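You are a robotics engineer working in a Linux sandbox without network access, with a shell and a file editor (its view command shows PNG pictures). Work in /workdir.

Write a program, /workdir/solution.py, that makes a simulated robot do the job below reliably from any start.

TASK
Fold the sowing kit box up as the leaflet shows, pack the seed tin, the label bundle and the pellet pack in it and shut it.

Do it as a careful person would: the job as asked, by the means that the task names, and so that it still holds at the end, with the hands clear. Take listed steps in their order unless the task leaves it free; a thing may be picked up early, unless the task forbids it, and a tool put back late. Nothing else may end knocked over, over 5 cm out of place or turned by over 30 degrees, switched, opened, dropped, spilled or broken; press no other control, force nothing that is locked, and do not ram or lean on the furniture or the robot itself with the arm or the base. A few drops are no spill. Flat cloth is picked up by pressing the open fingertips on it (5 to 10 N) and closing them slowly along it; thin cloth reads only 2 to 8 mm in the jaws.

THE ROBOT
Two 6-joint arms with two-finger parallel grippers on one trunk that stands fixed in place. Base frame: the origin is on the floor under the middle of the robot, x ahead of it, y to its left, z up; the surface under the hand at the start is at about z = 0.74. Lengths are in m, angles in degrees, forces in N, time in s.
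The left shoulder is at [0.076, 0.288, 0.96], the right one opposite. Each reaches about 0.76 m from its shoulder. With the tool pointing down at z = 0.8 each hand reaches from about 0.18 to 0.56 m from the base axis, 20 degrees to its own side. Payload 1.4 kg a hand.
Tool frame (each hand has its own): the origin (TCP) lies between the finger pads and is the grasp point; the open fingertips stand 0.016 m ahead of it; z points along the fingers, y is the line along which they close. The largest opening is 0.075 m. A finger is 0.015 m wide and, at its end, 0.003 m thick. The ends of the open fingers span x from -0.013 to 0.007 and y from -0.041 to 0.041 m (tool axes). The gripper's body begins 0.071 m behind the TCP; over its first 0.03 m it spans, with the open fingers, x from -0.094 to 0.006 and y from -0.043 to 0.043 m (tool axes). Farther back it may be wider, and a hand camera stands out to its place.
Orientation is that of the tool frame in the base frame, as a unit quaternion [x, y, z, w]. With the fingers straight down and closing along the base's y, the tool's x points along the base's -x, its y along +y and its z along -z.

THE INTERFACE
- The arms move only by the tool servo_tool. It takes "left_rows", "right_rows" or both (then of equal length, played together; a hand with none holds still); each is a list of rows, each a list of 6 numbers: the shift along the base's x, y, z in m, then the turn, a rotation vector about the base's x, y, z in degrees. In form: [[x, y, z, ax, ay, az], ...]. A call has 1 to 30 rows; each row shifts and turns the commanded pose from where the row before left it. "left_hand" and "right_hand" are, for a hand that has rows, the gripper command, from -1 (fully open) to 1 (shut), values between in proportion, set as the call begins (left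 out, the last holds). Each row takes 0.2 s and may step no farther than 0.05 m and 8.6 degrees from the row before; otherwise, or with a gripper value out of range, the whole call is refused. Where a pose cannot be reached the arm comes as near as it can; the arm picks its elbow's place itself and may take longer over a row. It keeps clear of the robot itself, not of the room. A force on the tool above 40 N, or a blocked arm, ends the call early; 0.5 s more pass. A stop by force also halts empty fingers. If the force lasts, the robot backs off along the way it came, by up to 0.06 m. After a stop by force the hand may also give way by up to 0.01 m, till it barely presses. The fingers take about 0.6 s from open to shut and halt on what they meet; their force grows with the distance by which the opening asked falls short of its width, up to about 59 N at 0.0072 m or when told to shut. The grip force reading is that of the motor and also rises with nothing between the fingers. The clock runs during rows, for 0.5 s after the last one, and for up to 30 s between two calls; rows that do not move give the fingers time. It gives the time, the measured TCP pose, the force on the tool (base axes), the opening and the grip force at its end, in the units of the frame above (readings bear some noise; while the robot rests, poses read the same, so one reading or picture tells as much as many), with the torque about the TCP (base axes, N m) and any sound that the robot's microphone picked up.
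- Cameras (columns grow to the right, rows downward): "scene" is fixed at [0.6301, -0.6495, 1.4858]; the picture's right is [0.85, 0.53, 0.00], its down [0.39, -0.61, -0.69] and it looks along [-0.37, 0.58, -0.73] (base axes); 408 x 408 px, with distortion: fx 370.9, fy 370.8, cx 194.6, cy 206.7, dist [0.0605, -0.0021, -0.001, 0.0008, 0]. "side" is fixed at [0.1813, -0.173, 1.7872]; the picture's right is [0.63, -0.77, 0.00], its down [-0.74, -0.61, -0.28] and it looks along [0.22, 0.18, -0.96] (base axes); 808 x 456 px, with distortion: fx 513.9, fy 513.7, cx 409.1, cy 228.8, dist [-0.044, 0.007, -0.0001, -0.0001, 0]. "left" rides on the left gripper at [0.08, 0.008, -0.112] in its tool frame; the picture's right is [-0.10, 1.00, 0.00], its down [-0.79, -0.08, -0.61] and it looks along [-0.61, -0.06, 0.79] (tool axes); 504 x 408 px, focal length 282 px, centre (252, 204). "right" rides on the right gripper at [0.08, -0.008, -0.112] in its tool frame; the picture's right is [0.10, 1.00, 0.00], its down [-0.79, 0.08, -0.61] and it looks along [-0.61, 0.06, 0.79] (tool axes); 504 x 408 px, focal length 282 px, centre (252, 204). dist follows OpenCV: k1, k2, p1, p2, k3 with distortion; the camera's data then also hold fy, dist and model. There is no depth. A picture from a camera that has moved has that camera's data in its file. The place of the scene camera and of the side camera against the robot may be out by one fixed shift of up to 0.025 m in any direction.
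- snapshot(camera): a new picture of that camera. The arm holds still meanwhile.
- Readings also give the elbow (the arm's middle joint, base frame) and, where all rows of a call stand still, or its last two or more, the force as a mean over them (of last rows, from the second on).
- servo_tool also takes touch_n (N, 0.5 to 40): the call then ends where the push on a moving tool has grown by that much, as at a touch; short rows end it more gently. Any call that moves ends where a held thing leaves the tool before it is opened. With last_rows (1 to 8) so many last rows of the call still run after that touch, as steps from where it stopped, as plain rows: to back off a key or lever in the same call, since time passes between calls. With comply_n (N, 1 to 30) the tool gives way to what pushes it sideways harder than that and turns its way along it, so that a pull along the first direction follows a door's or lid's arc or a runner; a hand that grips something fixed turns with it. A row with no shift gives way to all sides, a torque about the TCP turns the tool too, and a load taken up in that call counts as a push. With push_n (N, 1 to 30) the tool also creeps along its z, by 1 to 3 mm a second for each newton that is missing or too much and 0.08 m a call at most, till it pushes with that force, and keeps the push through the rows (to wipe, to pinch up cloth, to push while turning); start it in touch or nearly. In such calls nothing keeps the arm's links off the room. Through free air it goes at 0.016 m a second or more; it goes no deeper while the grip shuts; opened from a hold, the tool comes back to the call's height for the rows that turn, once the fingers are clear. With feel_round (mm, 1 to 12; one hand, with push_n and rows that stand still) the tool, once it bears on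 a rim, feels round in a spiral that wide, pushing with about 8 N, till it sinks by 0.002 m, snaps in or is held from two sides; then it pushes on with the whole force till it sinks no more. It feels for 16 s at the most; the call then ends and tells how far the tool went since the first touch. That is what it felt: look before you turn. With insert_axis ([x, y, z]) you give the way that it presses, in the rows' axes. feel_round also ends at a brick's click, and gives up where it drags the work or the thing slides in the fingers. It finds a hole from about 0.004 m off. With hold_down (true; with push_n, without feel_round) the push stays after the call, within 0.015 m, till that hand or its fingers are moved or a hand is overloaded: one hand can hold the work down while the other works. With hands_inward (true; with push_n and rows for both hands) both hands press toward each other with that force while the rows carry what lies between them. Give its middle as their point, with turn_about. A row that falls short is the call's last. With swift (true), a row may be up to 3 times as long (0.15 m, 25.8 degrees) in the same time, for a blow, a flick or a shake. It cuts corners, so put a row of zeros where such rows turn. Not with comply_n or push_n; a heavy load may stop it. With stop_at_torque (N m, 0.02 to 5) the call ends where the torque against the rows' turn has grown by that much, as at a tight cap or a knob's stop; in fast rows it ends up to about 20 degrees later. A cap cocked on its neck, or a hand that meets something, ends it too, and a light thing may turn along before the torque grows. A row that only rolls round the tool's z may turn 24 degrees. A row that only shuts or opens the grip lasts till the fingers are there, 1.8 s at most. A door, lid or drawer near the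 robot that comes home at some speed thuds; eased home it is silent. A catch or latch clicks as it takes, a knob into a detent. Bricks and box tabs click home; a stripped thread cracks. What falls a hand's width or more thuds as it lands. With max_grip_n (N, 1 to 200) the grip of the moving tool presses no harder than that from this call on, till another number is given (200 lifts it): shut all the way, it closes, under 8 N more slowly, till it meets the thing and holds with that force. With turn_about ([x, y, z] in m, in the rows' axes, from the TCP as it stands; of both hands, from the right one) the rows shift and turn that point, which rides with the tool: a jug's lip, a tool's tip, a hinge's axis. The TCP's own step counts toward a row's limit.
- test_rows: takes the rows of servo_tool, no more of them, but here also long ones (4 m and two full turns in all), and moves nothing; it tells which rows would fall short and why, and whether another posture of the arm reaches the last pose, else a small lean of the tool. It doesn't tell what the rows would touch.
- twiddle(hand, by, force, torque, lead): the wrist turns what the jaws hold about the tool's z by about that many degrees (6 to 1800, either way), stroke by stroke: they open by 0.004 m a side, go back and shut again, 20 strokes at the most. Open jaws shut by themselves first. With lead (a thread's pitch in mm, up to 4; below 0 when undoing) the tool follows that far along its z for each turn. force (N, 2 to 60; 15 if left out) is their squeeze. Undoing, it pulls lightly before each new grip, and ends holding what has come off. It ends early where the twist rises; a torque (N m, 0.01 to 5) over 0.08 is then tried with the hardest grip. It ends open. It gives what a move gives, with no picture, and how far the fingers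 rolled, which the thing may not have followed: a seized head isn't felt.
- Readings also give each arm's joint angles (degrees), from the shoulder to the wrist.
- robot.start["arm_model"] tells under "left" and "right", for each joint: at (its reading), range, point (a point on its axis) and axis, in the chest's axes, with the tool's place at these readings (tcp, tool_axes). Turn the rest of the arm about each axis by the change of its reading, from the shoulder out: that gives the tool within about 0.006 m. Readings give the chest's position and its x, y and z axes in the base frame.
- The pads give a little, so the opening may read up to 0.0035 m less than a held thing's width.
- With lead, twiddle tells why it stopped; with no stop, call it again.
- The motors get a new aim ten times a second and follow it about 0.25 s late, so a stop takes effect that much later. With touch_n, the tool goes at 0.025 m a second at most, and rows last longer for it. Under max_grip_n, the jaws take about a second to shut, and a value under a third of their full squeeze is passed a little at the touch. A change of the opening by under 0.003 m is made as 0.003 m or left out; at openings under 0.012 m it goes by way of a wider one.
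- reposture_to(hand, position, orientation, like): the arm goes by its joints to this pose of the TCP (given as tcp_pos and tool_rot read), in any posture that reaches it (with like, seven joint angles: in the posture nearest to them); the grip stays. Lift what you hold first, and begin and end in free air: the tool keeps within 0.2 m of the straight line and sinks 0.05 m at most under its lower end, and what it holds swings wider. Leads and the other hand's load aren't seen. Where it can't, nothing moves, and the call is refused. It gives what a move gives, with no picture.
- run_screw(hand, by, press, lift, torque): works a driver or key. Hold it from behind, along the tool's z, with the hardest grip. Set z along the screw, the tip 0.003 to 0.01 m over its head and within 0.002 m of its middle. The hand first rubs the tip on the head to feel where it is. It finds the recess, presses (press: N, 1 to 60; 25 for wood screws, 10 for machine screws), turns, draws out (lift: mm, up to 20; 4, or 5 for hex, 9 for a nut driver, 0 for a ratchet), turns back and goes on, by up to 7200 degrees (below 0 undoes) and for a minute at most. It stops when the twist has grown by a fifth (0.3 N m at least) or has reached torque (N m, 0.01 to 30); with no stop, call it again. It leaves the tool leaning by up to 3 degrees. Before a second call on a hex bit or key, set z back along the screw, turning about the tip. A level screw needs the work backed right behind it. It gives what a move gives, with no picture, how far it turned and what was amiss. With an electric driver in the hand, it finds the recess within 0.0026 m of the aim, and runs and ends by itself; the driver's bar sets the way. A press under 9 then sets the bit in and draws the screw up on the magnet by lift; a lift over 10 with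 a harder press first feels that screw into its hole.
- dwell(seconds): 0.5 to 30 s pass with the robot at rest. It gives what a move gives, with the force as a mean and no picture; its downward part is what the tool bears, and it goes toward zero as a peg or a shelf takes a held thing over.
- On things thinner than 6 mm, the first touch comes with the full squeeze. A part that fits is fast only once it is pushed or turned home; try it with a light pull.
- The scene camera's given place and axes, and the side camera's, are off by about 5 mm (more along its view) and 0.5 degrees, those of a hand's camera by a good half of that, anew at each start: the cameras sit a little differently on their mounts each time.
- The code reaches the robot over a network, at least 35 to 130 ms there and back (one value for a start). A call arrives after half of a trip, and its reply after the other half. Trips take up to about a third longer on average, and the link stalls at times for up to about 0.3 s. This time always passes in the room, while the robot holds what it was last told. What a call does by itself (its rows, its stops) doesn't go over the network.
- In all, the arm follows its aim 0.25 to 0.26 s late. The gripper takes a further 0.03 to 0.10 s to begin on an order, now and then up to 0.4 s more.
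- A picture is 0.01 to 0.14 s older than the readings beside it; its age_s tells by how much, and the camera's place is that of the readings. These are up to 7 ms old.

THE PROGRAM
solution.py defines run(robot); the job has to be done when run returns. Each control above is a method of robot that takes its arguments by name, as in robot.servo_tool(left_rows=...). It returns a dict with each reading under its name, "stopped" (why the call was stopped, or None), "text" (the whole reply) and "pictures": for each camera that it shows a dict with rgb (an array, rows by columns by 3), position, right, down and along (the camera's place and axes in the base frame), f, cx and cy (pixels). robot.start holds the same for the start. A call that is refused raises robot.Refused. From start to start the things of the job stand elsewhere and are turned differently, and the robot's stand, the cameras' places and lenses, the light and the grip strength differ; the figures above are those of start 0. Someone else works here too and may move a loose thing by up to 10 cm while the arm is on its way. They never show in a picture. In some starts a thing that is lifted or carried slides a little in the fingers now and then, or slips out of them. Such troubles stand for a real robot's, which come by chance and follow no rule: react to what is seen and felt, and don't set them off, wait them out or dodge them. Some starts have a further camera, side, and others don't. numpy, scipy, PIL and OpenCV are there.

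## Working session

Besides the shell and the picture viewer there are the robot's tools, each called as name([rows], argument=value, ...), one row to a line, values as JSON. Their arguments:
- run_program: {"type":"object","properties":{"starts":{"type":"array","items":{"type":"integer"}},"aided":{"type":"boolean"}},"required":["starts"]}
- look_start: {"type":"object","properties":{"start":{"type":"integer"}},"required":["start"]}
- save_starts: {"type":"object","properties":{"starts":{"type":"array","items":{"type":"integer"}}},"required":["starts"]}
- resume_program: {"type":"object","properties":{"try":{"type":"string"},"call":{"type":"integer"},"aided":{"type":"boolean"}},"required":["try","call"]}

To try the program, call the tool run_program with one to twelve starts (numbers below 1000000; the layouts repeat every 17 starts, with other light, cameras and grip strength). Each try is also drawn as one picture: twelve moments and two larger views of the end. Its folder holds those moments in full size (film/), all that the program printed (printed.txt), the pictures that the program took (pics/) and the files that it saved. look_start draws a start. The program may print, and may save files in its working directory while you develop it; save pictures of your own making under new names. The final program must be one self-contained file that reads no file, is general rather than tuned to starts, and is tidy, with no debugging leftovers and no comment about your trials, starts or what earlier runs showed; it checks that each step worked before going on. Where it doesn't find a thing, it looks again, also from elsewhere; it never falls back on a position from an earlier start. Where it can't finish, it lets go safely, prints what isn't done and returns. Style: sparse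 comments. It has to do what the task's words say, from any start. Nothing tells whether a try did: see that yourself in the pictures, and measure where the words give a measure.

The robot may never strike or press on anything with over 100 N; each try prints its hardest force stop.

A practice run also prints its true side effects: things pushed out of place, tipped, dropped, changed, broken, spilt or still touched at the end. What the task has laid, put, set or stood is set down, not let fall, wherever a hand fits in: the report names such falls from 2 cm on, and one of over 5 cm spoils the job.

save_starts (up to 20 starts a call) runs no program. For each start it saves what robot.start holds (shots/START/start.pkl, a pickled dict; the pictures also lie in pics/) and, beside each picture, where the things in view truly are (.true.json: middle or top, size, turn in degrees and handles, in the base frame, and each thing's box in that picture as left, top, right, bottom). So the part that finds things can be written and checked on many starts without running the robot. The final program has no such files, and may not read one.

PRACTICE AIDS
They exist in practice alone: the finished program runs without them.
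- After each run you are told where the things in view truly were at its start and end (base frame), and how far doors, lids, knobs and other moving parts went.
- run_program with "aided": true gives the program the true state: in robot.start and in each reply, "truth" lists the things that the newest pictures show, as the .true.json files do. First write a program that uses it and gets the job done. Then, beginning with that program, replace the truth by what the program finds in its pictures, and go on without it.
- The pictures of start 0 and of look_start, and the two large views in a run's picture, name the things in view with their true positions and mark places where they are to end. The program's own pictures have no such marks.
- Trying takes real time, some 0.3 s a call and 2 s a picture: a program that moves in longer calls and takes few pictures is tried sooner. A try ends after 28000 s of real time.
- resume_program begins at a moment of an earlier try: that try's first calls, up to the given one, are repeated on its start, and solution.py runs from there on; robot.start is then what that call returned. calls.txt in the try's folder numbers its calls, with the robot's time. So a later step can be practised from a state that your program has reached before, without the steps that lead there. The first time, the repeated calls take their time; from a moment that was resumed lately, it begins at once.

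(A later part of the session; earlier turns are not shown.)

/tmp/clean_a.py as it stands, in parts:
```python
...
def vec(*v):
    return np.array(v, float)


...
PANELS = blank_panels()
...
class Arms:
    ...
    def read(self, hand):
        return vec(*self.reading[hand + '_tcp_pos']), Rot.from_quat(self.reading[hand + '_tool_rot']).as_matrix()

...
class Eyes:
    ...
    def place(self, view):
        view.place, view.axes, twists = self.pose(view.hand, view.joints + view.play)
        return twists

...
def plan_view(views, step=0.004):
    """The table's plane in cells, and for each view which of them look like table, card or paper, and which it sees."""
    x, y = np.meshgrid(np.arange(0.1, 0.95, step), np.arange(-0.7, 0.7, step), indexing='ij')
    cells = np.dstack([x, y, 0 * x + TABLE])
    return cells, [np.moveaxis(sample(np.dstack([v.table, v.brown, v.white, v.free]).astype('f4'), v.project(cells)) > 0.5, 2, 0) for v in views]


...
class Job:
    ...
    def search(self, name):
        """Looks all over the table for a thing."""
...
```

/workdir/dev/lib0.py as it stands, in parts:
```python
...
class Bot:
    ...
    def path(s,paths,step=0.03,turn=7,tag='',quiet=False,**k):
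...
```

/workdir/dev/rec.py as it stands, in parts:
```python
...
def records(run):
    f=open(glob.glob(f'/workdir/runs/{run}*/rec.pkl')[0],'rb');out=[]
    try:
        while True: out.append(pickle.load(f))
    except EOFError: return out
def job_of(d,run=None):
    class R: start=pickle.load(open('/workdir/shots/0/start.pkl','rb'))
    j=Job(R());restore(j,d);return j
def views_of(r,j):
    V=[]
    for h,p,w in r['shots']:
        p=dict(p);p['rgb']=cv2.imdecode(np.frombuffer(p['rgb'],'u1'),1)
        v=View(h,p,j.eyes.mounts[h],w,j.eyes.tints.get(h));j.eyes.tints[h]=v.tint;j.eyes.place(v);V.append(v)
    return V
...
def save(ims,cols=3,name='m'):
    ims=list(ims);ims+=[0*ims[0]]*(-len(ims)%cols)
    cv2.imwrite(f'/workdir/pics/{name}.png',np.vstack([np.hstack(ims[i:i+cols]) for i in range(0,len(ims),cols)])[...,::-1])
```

```bash
cd /workdir && sed -n '1,160p' src/h_items.py;  n=$(grep -n "STEP pack the label bundle 1" runs/091_start89/out.txt | cut -d: -f1); tail -n +$n runs/091_start89/out.txt | cut -c1-150 | sed 's/FW=90.*RBE=[0-9?]*//' | head -64
```

```text
    def grasps(self, item):
        """Ways to take a thing across its width: the tool's axes in its frame and the tool's point at its middle."""
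        turn, lean, flip = grid(range(0, 180, 20) if item.round else [0], (0, 15, -15, 30, -30, 40, -40, 48, -48), (1, -1))
        R = vec(*[rot(EZ, t) @ astride(EY, 0, a, f) for t, a, f in zip(turn, lean, flip)])
        depth = (0.008 - 0.0055 * np.abs(sind(lean))) / cosd(lean)
        return R, np.c_[0 * lean - 0.001, 0 * lean, TIP - depth], np.abs(lean)

    def carries(self, item, goals):
        """For each way to take a thing its best goals, by merit. Goals are (cost, place, yaw)."""
        costs, places, yaws = map(np.array, zip(*goals))
        costs = costs + 0.02 * np.abs(wrap(yaws - item.yaw))
        R, points, leans = self.grasps(item)
        slabs, found = raised([self.box]), []

        def merits(hand, q, margin, width):
            return worth(np.minimum(margin - 3, self.rooms(hand, q, width, slabs)))

        for hand in HANDS:
            axes = rot(EZ, item.yaw) @ R
            start = merits(hand, *ik(hand, item.place + GRASP - apply(axes, points), axes), min(item.size[1] + 0.03, WIDE)) - 0.2 * leans
            for i in np.argsort(-start)[:min(np.isfinite(start).sum(), 50)]:
                axes = rot(EZ, yaws) @ R[i]
                q, margin = ik(hand, places + GRASP - axes @ points[i], axes)
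                k = np.argsort(np.where(margin > 6, costs, np.inf))[:50]
                total = start[i] + merits(hand, q[k], margin[k], item.size[1] + 0.004) - costs[k] - self.whim()
                n = np.argmax(total)
                if total[n] > -np.inf:
                    found.append((total[n], hand, R[i], points[i], Item(item.name, places[k[n]], yaws[k[n]])))
        return sorted(found, key=lambda f: -f[0])

    def routes(self, item, goal, R):
        """Ways as rows of x, y and yaw: about straight to the goal, or along the lid with the hand's narrow side toward it."""
        box, turn = self.box, wrap(goal.yaw - item.yaw)
        across = unit(np.cross(goal.place - item.place, EZ) + 1e-6)
        bends = [(item.place + goal.place) / 2 + d * across for d in (0, -0.08, 0.08)] + [box.world(vec(x, 0, 0)) for x in (-0.14, 0.14)]
        vias = [[(*p[:2], item.yaw + t / 2)] for p in bends for t in (turn, turn - 360 * np.sign(turn))[:1 + (abs(turn) > 90)]]
        if box.local(item.place)[1] > 0.1:
            passing = item.yaw + wrap(box.yaw - np.degrees(np.arctan2(R[1, 0], R[0, 0])) - item.yaw + vec(-90, 90))
            vias += [[(*box.world(vec(x, y, 0))[:2], yaw) for y in (0.33, 0.02)] for x in (-0.16, -0.142, 0.142, 0.16) for yaw in passing]
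        for via in vias:
            knots = vec((*item.place[:2], item.yaw), *via, (*goal.place[:2], via[-1][2] + wrap(goal.yaw - via[-1][2])))
            yield np.vstack([np.linspace(a, b, int(np.linalg.norm((b - a) * (80, 80, 0.15))) + 5) for a, b in zip(knots, knots[1:])])

    def carry_path(self, hand, item, goal, R, point):
        """A low way from where a thing lies to above its goal that keeps the hand well clear of the box, and its cost."""
        heights, slabs = vec(0.012, 0.036, 0.064, 0.085, 0.11, 0.14, 0.19), raised([self.box])
        things = slabs + [other.slab() for name, other in self.items.items() if name != item.name]
        body = hand_points(hand, round(item.size[1], 3))
        best, result = np.inf, None
        for way in self.routes(item, goal, R):
            frames, places = rot(EZ, way[:, 2])[:, None], way[:, None] * (1, 1, 0) + (TABLE + heights[:, None]) * EZ
            tools = places + GRASP - frames @ R @ point
            q, margin = ik(hand, tools, frames @ R)
            if margin.max(1).min() < 2:
                continue
            load = places[..., None, :] + item.outline() @ np.swapaxes(frames, -1, -2)
            free = (margin > 2) & (self.rooms(hand, q, item.size[1], slabs) > 0) & (slab_gap(load, things) > 0.008)
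            free &= (self.leaflet.gap(np.concatenate([load, 0 * load[..., :1]], -1)) > 0.01) & (self.on_table(places) > 0)
            wrist = arm_spheres(hand, q, item.size[1])[..., [1, 2, 18, 19, 20], :3]
            gap = np.minimum(slab_gap(tools[..., None, :] + body @ np.swapaxes(frames @ R, -1, -2), slabs, 0.022), slab_gap(wrist, slabs, 0.06) - 0.038)
            costs = np.where(free, 2.5 * np.maximum(heights, 4 * heights - 0.2) + 5 * (1 - gap / 0.022) ** 3, np.inf)
            levels, cost = cheapest_climb(np.maximum(costs, np.r_[costs[1:], costs[-1:]]))
            if cost < best:
                best, result = cost, q[np.arange(len(way)), levels]
        return result, best

    def carry(self, name, goals, best=-np.inf):
        """Takes a thing to the best of these goals; tells whether there was a way to one with so much merit."""
        arms, item = self.arms, self.items[name]
        self.taken, plan = name, None
        for merit, hand, R, point, goal in self.carries(item, goals)[:40]:
            if merit - 5 > best:
                total = merit - self.carry_path(hand, item, goal, R, point)[1]
                if total > best:
                    best, plan = total, (hand, R, point, goal)
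        if plan is None:
            return False
        hand, R, point, goal = plan
        say('carry', name, round(best, 1), hand, fmt(-(rot(EZ, item.yaw) @ R)[:, 2], 2), 'to', fmt(goal.place * 1e3, 0), round(goal.yaw))
        self.park(OTHER[hand])
        axes, width = rot(EZ, item.yaw) @ R, item.size[1]
        self.travel(hand, moved(hand, solve(hand, item.place + GRASP, axes, point), 0.08 * EZ), min(width + 0.035, WIDE))
        item = self.look_again(hand, item)
        axes, (path, _) = rot(EZ, item.yaw) @ R, self.carry_path(hand, item, goal, R, point)
        if path is None:
            raise Trouble(f'the {name} lies otherwise than it seemed')
        lead = arms.settle(hand, item.place + GRASP + 0.025 * EZ, axes, point, 0.002)
        arms.move(hand, solve(hand, item.place + GRASP + lead, axes, point), step=0.01)
        lead = arms.settle(hand, item.place + GRASP, axes, point, 0.002, lead)
        held = arms.jaws(hand, 0, GRIP)
        say('  held', round(held * 1e3, 1))
        if abs(held - width) > 0.007:
            raise Trouble(f'the {name} is not in the jaws')
        axes = rot(EZ, goal.yaw) @ R
        arms.move(hand, path, step=0.025, carry=True)
        above = np.r_[goal.place[:2], fk(hand, path[-1])[0][2] + (axes @ point)[2]]
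        lead = arms.settle(hand, above, axes, point, 0.002, carry=True)
        arms.move(hand, solve(hand, goal.place + GRASP + lead + 0.008 * EZ, axes, point), step=0.012, carry=True)
        lead = arms.settle(hand, goal.place + GRASP + 0.005 * EZ, axes, point, 0.002, lead, carry=True)
        arms.move(hand, solve(hand, goal.place + GRASP + lead, axes, point, -2 * EZ), step=0.005)
        self.items[name] = goal
        arms.jaws(hand, held + 0.009)
        here = solve(hand, arms.point(hand, point), axes, point)
        arms.move(hand, [moved(hand, here, h * EZ) for h in (0.02, 0.05, 0.08)], step=0.02)
        return True

    def look_again(self, hand, item):
        """Makes sure, from just above it, that a thing still lies where it was seen."""
        self.arms.move(hand, [self.arms.aimed(hand)])
        self.note_items([self.eyes.take(hand)], [item.name])
        seen = self.items.get(item.name)
        if seen is None:
            raise Trouble(f'the {item.name} is gone')
        seen.yaw = item.yaw + (0 if item.round else wrap(seen.yaw - item.yaw, 180))
        if np.linalg.norm(seen.place - item.place) > 0.025 or abs(seen.yaw - item.yaw) > 15:
            raise Trouble(f'the {item.name} has moved')
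        return seen

    def inspect(self, name):
        """Looks at a thing from near by."""
        place = self.items[name].place
        hand = 'left' if place[1] > 0 else 'right'
        self.park(OTHER[hand])
        self.note_items([self.view(hand, place, 180, 50, 0.32)], [name])
        if name not in self.items:
            raise Trouble(f'the {name} is gone')
        return self.items[name]

    def pull(self, name):
        """Rakes a thing that cannot be grasped where it lies toward a hand, with the fingertips over its far edge."""
        arms, item, options = self.arms, self.inspect(name), []
        swing, tilt, spin = grid((-20, 0, 20), (0, 20, 35, 45, 52, 58, 63), range(0, 360, 30))
        others = [other.slab() for other in self.items.values() if other.name != name] + self.box.slabs()
        for hand, along, bearing, past in itertools.product(HANDS, item.holds(), (0, -30, 30, -60, 60), (0.013, 0.007, -0.006)):
            toward = np.degrees(np.arctan2(*(shoulder(hand) - item.place)[1::-1]))
            way = np.linspace(0, 0.1, 4)[:, None] * rot(EZ, toward + bearing)[:, 0]
            place = item.beyond(along, -unit(way[-1]), past) - 0.3 * max(past, 0) * EZ
            if slab_gap((item.points() + way[1:, None]).reshape(-1, 3), others) > 0.005 and self.on_table(item.place + way[-1]) > 0.05:
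                R = leaning(toward + swing, tilt, spin)
                q, margin = ik(hand, (place + way)[:, None] - R @ NOSE, R)
                keywords = dict(width=0, slabs=raised([self.box]), other=arm_spheres(OTHER[hand], PARK[OTHER[hand]], WIDE))
                cost = 0.1 * (tilt + abs(bearing)) + 150 * abs(along) + 1000 * (0.013 - past)
                options += [(cost[i], hand, q[:, i], margin[:, i].min(), keywords, (hand, R[i], place, way[-1])) for i in range(len(R))]
        hand, R, place, way = self.choose(options, 'the ' + item.name)
        say('pull', item.name, hand, fmt(-R[:, 2], 2), fmt(place * 1e3, 0), fmt(way * 1e3, 0))
        point = vec(low_corner(R), 0, TIP)
        self.take_hold((hand, place - 0.03 * way, R, point, 4))
        arms.move(hand, [solve(hand, self.holder[1] + t * way, R, point, 15 * way - 4 * EZ) for t in np.linspace(0, 1, 6)], step=0.008)
        self.let_go()
        self.items[name] = Item(name, item.place + way, item.yaw)
        self.inspect(name)

    def workspace(self, box):
        """Points that the blank covers on its way home, with those that the fingers need round it there."""
        home = self.home
        way = vec(home.x - box.x, home.y - box.y, wrap(home.yaw - box.yaw))
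        card = np.vstack([MARKS[name][0][::3] for name in PANELS] + [MARKS[name][2] for name in PANELS])
        around = grid(np.arange(-0.14, 0.15, 0.02), np.arange(-0.19, 0.34, 0.02), [0]).T
        return np.vstack([Box(*(vec(box.x, box.y, box.yaw) + t * way)).world(card) for t in np.linspace(0, 1, 8)] + [home.world(around)])
STEP pack the label bundle 1
carry label bundle 19.1 right [-0.26 0.00 0.97] to [366 6 743] 182
#751 L[6 420 242] w0 f[0 1 -0] 
#752 R[76 -242 93] w54 f[-1 -0 -0]  box 372 -41 2.0
#753 R[76 -242 93] w54 f[1 1 -0] 
HOVER #754 t1366 cpu0.1 box 373 -41 1.9 err 0.7 0.1 -0.0 FW=90 WT=78(+2) IW=101 BW=39?(-4) L=0(+5) LF=58(+2) LS=92(-3) LFE=90 LBE=98? LLW=103(-8) RS=9
#755 R[53 -243 39] w54 f[-0 0 -0] 
#756 R[54 -243 32] w54 f[1 -1 -0] 
#757 R[55 -243 7] w54 f[1 1 -2] 
#758 R[55 -244 7] w54 f[-0 -1 -0] 
#759 R[54 -243 5] w20 f[0 -0 0] 
#760 R[54 -243 5] w20 f[-0 -0 -0] 
  held 20.0
#761 R[7 -84 74] w20 f[1 1 1] BW=36 LBE=97 box 355 45 6.9
#762 R[5 -84 74] w20 f[1 2 -0]  box 347 84 7.8
#763 R[5 -84 74] w20 f[1 1 -0] 
#764 R[6 -85 71] w20 f[1 1 0] BW=35 box 347 88 7.9
#765 R[12 -95 26] w20 f[1 2 -1] BW=34 box 345 101 7.1
#766 R[12 -96 24] w20 f[0 0 -2]  box 345 102 7.0
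#767 R[11 -98 18] w20 f[-0 -1 -2]  box 345 104 6.9
#768 R[10 -99 14] w20 f[-0 1 -5]  box 345 105 7.0
#769 R[10 -99 14] w20 f[-1 0 -4] 
#770 R[10 -99 14] w20 f[-1 -1 -5] 
#771 R[10 -100 13] w20 f[-1 -0 -11] 
#772 R[10 -104 15] w28 f[1 0 1]  box 345 109 6.9
#773 R[10 -104 15] w28 f[-0 0 -0] 
#774 R[7 -107 97] w28 f[0 0 0] 
#775 R[-61 -194 300] w0 f[-1 -0 -0] BW=35 L=-1
#777 L[-28 59 293] w0 f[-0 -0 0] 
   surprise back wall 35 32 1237
LOOK #778 t1402 cpu1.4 box 346 111 6.5 err 0.5 2.5 -0.3 FW=90 WT=78(+2) IW=101 BW=35(-4) L=-1(+6) LF=58(+2) LS=92(-3) LFE=90 LBE=97 LLW=103(-8) RS=92(
STEP slide the box within reach 4
tow right [26 -151 -7] [-0.00 -0.00 1.00]
#779 L[50 265 241] w0 f[1 1 1] 
#780 R[-4 -74 100] w40 f[2 1 1] 
#781 R[-3 -72 40] w40 f[3 1 -0] 
#782 R[-3 -72 34] w40 f[1 0 -2] 
#783 R[-2 -71 33] w40 f[0 1 0] 
#784 R[-2 -72 31] w9 f[0 -1 -0] IW=102 BW=34 box 345 110 7.0
#785 R[-2 -72 31] w9 f[0 0 -0] 
#786 R[-1 -74 31] w9 f[-0 -2 0]  box 369 -38 0.9
#787 R[-1 -74 31] w9 f[-0 -0 0] 
#788 R[-1 -75 31] w35 f[2 0 0]  box 369 -38 0.8
#789 R[-1 -75 31] w35 f[0 0 0] 
#790 R[-0 -76 89] w35 f[1 -0 1] 
#791 R[-64 -48 294] w0 f[-0 -0 -0]  box 369 -38 0.9
#793 L[-58 202 290] w0 f[0 -1 0] 
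LOOK #794 t1432 cpu1.1 box 368 -35 0.7 err -0.8 2.6 -0.1 FW=90 WT=78(+2) IW=102 BW=34?(-4) L=-1(+6) LF=58(+2) LS=92(-3) LFE=90 LBE=97 LLW=103(-8) RS=9
STEP pack the label bundle 2
carry label bundle 6.6 left [-0.50 -0.01 0.87] to [373 6 743] 181
#795 R[-10 -342 244] w0 f[-2 1 -1] 
#796 L[30 -86 89] w54 f[0 -1 -1]  box 369 -38 0.8
#797 L[30 -86 89] w54 f[1 -0 -0] 
HOVER #798 t1440 cpu0.1 box 368 -35 0.7 err -0.8 2.6 -0.0 FW=90 WT=78(+2) IW=102 BW=34(-4) L=-1?(+6) LF=58?(+2) LS=92(-3) LFE=90 LBE=97 LLW=103?(-8) R
#799 L[25 -92 35] w54 f[2 -4 -1] 
#800 L[26 -92 33] w54 f[0 -1 1] 
#801 L[25 -92 8] w54 f[-1 -1 -2] 
#802 L[25 -92 8] w54 f[1 -1 -1] 
#803 L[26 -85 8] w29 f[2 1 -1] IW=103 RBE=99 box 370 -42 0.2 tilt1
#804 L[26 -85 8] w29 f[0 -1 -0]  box 370 -42 0.1 tilt1
  held 29.2
TROUBLE the label bundle is not in the jaws
#805 L[27 -86 9] w29 f[-1 3 -0]  box 370 -42 0.1
#806 L[27 -85 9] w29 f[-0 0 -1]  box 370 -43 0.1 stopped in row 3 (left hand): the force on the tool changed by as much as was asked; the commanded po
```

```bash
cd /workdir && sed -n '/^def plan_view/,/^def find_table/p' src/d_eyes.py; sed -n '/^class View/,/^class Eyes/p' src/d_eyes.py | head -70; cat > dev/edges.py <<'E'
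import sys;sys.path.insert(0,'/workdir/dev')
from rec import *
import collections
R=collections.defaultdict(list)
for p in sys.argv[1:]:
    for d in sorted(glob.glob(f'/workdir/runs/{p}_start*')):
        try: r=pickle.load(open(d+'/rec.pkl','rb'))
        except Exception: continue
        if r['kind']!='survey' or r['after']['table'] is None: continue
        T=r['after']['table'];xs=np.arange(0.1,0.45,0.001);o=[]
        for y in (-0.2,-0.04,0.16,0.3):
            on=-(np.c_[xs,0*xs+y]@T[:,:2].T+T[:,2]).max(-1);o.append(round(1e3*xs[np.argmax(on>0)]))
        s=int(d.split('start')[1]);R[s%17].append((s,o,round(r['after']['home'][0]*1e3)))
for k in sorted(R): print(k,*R[k])
E
python dev/edges.py 084 085 086 087 089 091
```

```text
def plan_view(views, step=0.004):
    """The table's plane in cells, and for each view which of them look like table, card or paper, and which it sees."""
    x, y = np.meshgrid(np.arange(0.1, 0.95, step), np.arange(-0.7, 0.7, step), indexing='ij')
    cells = np.dstack([x, y, 0 * x + TABLE])
    return cells, [np.moveaxis(sample(np.dstack([v.table, v.brown, v.white, v.free]).astype('f4'), v.project(cells)) > 0.5, 2, 0) for v in views]


def find_table(views, box):
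class View:
    """A picture from a hand's camera. Colours are judged against the tint that the table has in that camera."""

    def __init__(self, hand, picture, mount, width, tint=None):
        self.hand, self.f, self.centre = hand, picture['f'], vec(picture['cx'], picture['cy'])
        tool = camera_axes(picture) @ mount[1].T
        self.joints = ik(hand, picture['position'] - tool @ mount[0], tool, NOMINAL)[0]
        self.play = np.zeros(6)
        self.rgb = np.asarray(picture['rgb'], 'f4') + 3
        self.place, self.axes = mount
        self.free = np.ones(self.rgb.shape[:2], 'f4')
        shape = hand_points(hand, round(width, 3))
        shape = shape[(shape[:, 0] < 0.009) & (shape[:, 2] > -0.09)]
        fingers = [shape[(shape[:, 1] * s >= 0) & (shape[:, 2] > -0.06)] for s in (-1, 1)]
        for part in fingers + [shape[shape[:, 2] < -0.06] * (1, 1.1, 1)]:
            cv2.fillConvexPoly(self.free, cv2.convexHull(self.project(part).astype('i4')), 0)
        self.free = cv2.erode(self.free, np.ones((13, 13)))
        free = self.free > 0
        red, green, blue = cv2.split(cv2.GaussianBlur(self.rgb, (0, 0), 0.7))
        hue = np.log(np.dstack([red / blue, green * green / (red * blue)]))
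        if tint is None:
            lit = hue[free & (green > 85) & (blue < 245)]
            tint = np.median(lit[lit[:, 0] < np.percentile(lit[:, 0], 3) + 0.18], axis=0)
        self.tint, (self.warm, leaf) = tint, cv2.split(hue - tint)
        self.table = free & (self.warm < 0.14) & (leaf < 0.25) & (green > 45) & (blue < 245)
        self.brown = free & (self.warm > np.where(red > 250, 0.28, 0.42)) & (leaf > -0.2) & (leaf < 0.3)
        self.white = free & ~self.table & ~self.brown & (np.abs(leaf) < 0.2) & (blue > 130)
        level = np.median(green[self.table]) if self.table.any() else 130
        self.bare = self.table & (green < min(1.4 * level, (level + 255) / 2))
        self.glare = free & ~self.table & (green > 238)
        self.keys = {'seed tin': free & (leaf > 0.3) & (self.warm < 0.35) & (green > 25),
                     'label bundle': free & (leaf < -0.2) & (self.warm > 0.8),
                     'pellet pack': free & (leaf > np.where(self.glare, 0.19, 0.3)) & (self.warm > 0.45)}
        self.card = self.brown.astype('f4') - self.table
        self.sides = self.card - (self.white & ((red < 250) | (self.warm < 0.17)))
        self.gradient = np.dstack(np.gradient(cv2.GaussianBlur(np.log(green), (0, 0), 0.6))[::-1])

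    def project(self, points):
        p = (points - self.place) @ self.axes
        return p[..., :2] / np.maximum(p[..., 2:], 0.01) * self.f + self.centre

    def rays(self, uv):
        return np.c_[(uv - self.centre) / self.f, np.ones(len(uv))] @ self.axes.T

    def ground(self, uv, z):
        rays = self.rays(uv)
        return self.place + rays * (z - self.place[2]) / np.minimum(rays[:, 2:], -0.01)

    def slope(self, points, normals):
        """How the picture of each point moves along a normal as the point moves."""
        depth = (points - self.place) @ self.axes[:, 2]
        along = ((self.project(points) - self.centre) * normals).sum(1)
        return np.c_[self.f * normals, -along] @ self.axes.T / depth[:, None]

    def edges(self, box, names):
        """The visible edge points of these panels: places, pixels, normals, panels, which have no card beyond, which are cut."""
        parts = []
        for name in names:
            (R, t), (points, out, _, _, cut) = box.frames()[name], MARKS[name]
            points, along = points @ R.T + t, np.c_[-out[:, 1], out[:, 0], out[:, 2]] @ R.T
            parts.append((points, along, out @ R.T, np.tile(R[:, 2], (len(out), 1)), np.full(len(out), name, object), cut))
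        points, along, out, up, owner, cut = map(np.concatenate, zip(*parts))
        normals = unit((self.project(points + 0.001 * along) - self.project(points))[:, ::-1] * (1, -1) + 1e-9)
        slope = self.slope(points, normals)
        sign = np.sign((slope * out).sum(1, keepdims=True))
        normals, slope = normals * sign, slope * sign
        points = points + CARD * up * ((slope * up).sum(1, keepdims=True) > 0)
        uv = self.project(points)
        seen = (sample(self.free, uv) > 0.9) & ~blocked(box, self.place, points, ahead=0.008)
        beyond = points + 3.5 * slope / (slope * slope).sum(1, keepdims=True)
0 (34, [173, 173, 173, 173], 385) (51, [171, 171, 170, 170], 385) (85, [169, 169, 170, 170], 385)
1 (18, [184, 163, 138, 131], 385) (35, [181, 171, 184, 192], 385) (52, [221, 220, 219, 218], 385) (69, [217, 213, 209, 211], 385)
2 (36, [103, 105, 107, 109], 385)
3 (20, [140, 131, 122, 116], 385) (37, [172, 171, 170, 170], 385)
4 (55, [273, 273, 273, 273], 374) (106, [273, 273, 273, 273], 374) (72, [266, 262, 257, 261], 416) (89, [269, 269, 269, 269], 372)
5 (56, [188, 175, 187, 195], 385) (90, [225, 225, 225, 225], 385)
6 (57, [273, 273, 273, 273], 374)
7 (24, [222, 221, 221, 221], 385) (41, [218, 212, 205, 210], 385) (58, [222, 221, 221, 221], 385)
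8 (25, [157, 154, 149, 146], 385) (42, [156, 143, 127, 115], 385) (59, [159, 152, 143, 137], 385)
9 (26, [172, 171, 171, 170], 385) (43, [171, 170, 169, 170], 385) (77, [173, 173, 173, 173], 385) (94, [173, 173, 173, 173], 385)
10 (27, [321, 321, 321, 321], 422) (44, [319, 317, 317, 318], 418) (61, [319, 317, 317, 318], 418)
11 (28, [318, 317, 317, 319], 418) (62, [318, 317, 317, 318], 418) (96, [318, 317, 317, 320], 418)
12 (29, [222, 221, 221, 222], 385) (46, [168, 175, 188, 196], 385)
13 (30, [318, 317, 317, 318], 418) (47, [318, 317, 317, 318], 418) (64, [318, 317, 318, 319], 418) (81, [318, 317, 317, 318], 418)
14 (31, [134, 132, 130, 128], 385) (65, [173, 173, 173, 174], 385) (99, [174, 173, 173, 173], 385)
15 (32, [156, 146, 135, 127], 385) (49, [173, 173, 173, 173], 385)
16 (33, [173, 173, 173, 173], 385) (50, [170, 169, 170, 170], 385) (67, [134, 135, 146, 153], 385) (84, [173, 173, 173, 173], 385)
```

```bash
cd /workdir && cat > dev/tv.py <<'E'
import sys;sys.path.insert(0,'/workdir/dev')
from rec import *
ims=[]
for run in sys.argv[1:]:
    R=records(run);r=R[0];j=job_of(r['after']);V=views_of(r,j)
    cells,layers=plan_view(V)
    votes=sum(2.0*t-s for t,_,_,s in layers);seen=sum(1.0*s for *_,s in layers)
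    im=np.zeros(votes.shape+(3,),'u1');im[...,2]=255*(votes>0);im[...,0]=np.where(seen>0,120*(votes<=0),0);im[...,1]=np.clip(votes*25,0,255)
    im=cv2.resize(im[:110,50:300],None,fx=2,fy=2,interpolation=0)
    for x in (0.175,0.225,0.275,0.325): im[int((x-0.1)/0.002),::6]=255
    ims.append(im)
    print(run,[round(v.place[0],3) for v in V])
save(ims,2)
E
python dev/tv.py 091_start72 091_start106 089_start56 091_start69 091_start96 089_start67
```

```text
091_start72 [np.float64(0.274), np.float64(0.27), np.float64(0.356), np.float64(0.351), np.float64(0.198), np.float64(0.267), np.float64(0.364), np.float64(0.358), np.float64(0.269)]
091_start106 [np.float64(0.271), np.float64(0.266), np.float64(0.353), np.float64(0.355), np.float64(0.202), np.float64(0.271), np.float64(0.358), np.float64(0.361), np.float64(0.27)]
089_start56 [np.float64(0.266), np.float64(0.259), np.float64(0.342), np.float64(0.347), np.float64(0.201), np.float64(0.268), np.float64(0.352), np.float64(0.354), np.float64(0.265)]
091_start69 [np.float64(0.273), np.float64(0.264), np.float64(0.35), np.float64(0.357), np.float64(0.188), np.float64(0.252), np.float64(0.343), np.float64(0.332), np.float64(0.242)]
091_start96 [np.float64(0.273), np.float64(0.268), np.float64(0.354), np.float64(0.352), np.float64(0.192), np.float64(0.258), np.float64(0.36), np.float64(0.346), np.float64(0.333)]
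089_start67 [np.float64(0.268), np.float64(0.258), np.float64(0.343), np.float64(0.357), np.float64(0.198), np.float64(0.264), np.float64(0.356), np.float64(0.345), np.float64(0.279)]
```

View /workdir/pics/m.png

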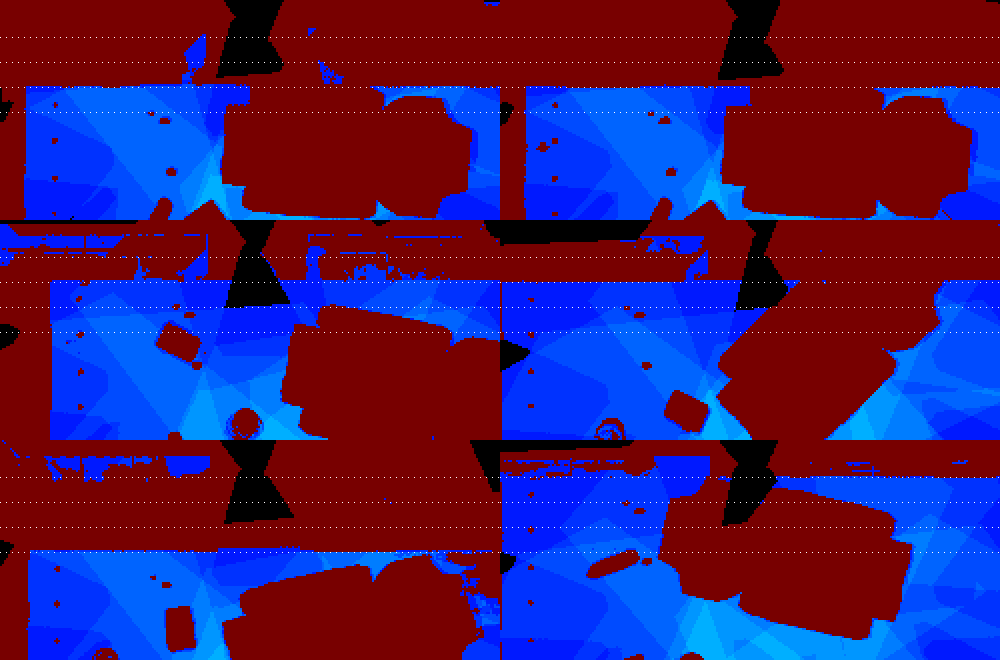

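```bash
cd /workdir && cat > dev/land.py <<'E'
import sys;sys.path.insert(0,'/workdir/dev')
from plan import *
import re,collections
rows=collections.defaultdict(list)
for p in sys.argv[1:]:
  for d in sorted(glob.glob(f'/workdir/runs/{p}_start*')):
    L=open(d+'/out.txt').read().split('\n')
    for i,l in enumerate(L):
        m=re.match(r'lift (.*?) (left|right) (-?1) (-?\d+) (\d+) ',l)
        if not m: continue
        name=m[1];_,crease,out,_=PANELS[name];pos=[];o={};last=None;seq=[]
        for k in L[i+1:]:
            n=re.search(m[2][0].upper()+r'\[(\S+) (\S+) (\S+)\] w(\d+)',k)
            if n:
                last=vec(*map(float,n.groups()[:3]))@out-float(n[4])/2-1e3*crease@out;seq.append(last)
            if k.startswith('  askew') and 'land' not in o: o['land']=last;o['air']=seq[-3];o['touch']=seq[-2]
            if k.startswith('  askew'): o['fin']=last
            if k.startswith('  closed'): o['c']=k.split()[1];o['cp']=last
            if k.startswith('  shut'): o['s']=k.split()[1]
            if k.startswith('LOOK'):
                s=''.join(w[0] for w in name.split()).upper();a=re.search(rf' {s}=(-?\d+)',k);o['ang']=int(a[1]) if a else 0;break
        if 'land' not in o or 'c' not in o or 'ang' not in o: continue
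        s=int(d.split('start')[1]);rev=s%17==16
        kind='along' if abs(out[1])>.5 else 'near' if (out[0]<0)!=rev else 'far'
        rows[kind,'wing' if 'wing' in name else 'side' if 'side' in name else 'x'].append((o['fin'],o['air'],o['touch'],o['ang'],s,m[2][0],m[3]))
for k in sorted(rows):
    R=sorted(rows[k]);print(k,len(R),'air',np.mean([r[1] for r in R]).round(1),'touch',np.mean([r[2] for r in R]).round(1),'land',np.mean([r[0] for r in R]).round(1),np.std([r[0] for r in R]).round(1))
    print('   ',' '.join(f"{r[0]:.0f}{'' if r[3]>=11 else 'X' if r[3]<3 else 'x'}" for r in R))
E
python dev/land.py 084 085 086 087 089 091
```

```text
('along', 'x') 87 air -22.7 touch -21.5 land -20.1 95.4
    -458X -454X -454X -452X -5 -4 -4 -4 -3 -3 -3 -3 -3 -3 -3 -2 -2 -2 -2 -1 -1 -1 -1 -1 -1 -0 -0 -0 0X 0 0 0 0 0 0 0 0 0 0 1 1 1 1 1 1X 1X 1 1 1 1 1 2 2 2X 2 2 2 2X 2 2 2 2 2 2 2 2 2 3 3 3 3 3 3 3 3 3 3 4 4 4X 4 4X 4 4 4 4X 4
('far', 'side') 61 air -38.5 touch -38.7 land -39.8 83.4
    -234X -232X -232X -230X -228X -228X -226X -225X -224X -220X -6 -5X -5x -4 -4 -4x -4 -4 -4 -4 -4x -4X -4 -4 -4 -4 -4 -4 -4 -4 -4 -4 -4X -3 -3x -3 -3 -3 -3 -2 -2x -2 -2 -2 -2 -2 -2 -2 -2 -2 -2X -2 -2X -2 -2 -1 -1 -1 -1 -1 -0x
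('far', 'wing') 44 air -1.8 touch -1.4 land -2.5 1.7
    -6 -6 -5 -5 -5x -4x -4 -4 -4 -4 -4 -4 -4 -4x -3 -3 -3 -3 -3 -3 -3 -2 -2 -2 -2 -2 -2 -2 -2 -2 -2 -2 -2 -1 -1X -1X -1x -1 -0 0 0 0 1 2
('near', 'side') 61 air -20.3 touch -18.0 land -15.9 61.1
    -227X -224X -224X -220X -206X -0 -0 0X 0X 0 0 0 0 0 0 0 0X 0 2X 2 2 2 2 2 2 2 2 2 2 2 2 2 2 2X 2 2 2X 2X 2 2X 2 2 2 3 3X 4 4 4 4 4 4X 4 5X 5 5X 5X 6X 6 6X 6 6X
('near', 'wing') 52 air -2.1 touch 0.2 land 2.3 2.1
    -2 -1x -1 -1 -1 -1 0 0 0 0 0 1 1 1 1 2X 2X 2X 2 2 2X 2 2X 2 2 2 2 2X 2X 2 2X 2 3 3 3 3 3 4 4X 4 4 4 4 4 5X 5X 6X 6 6 6X 6 7X
```

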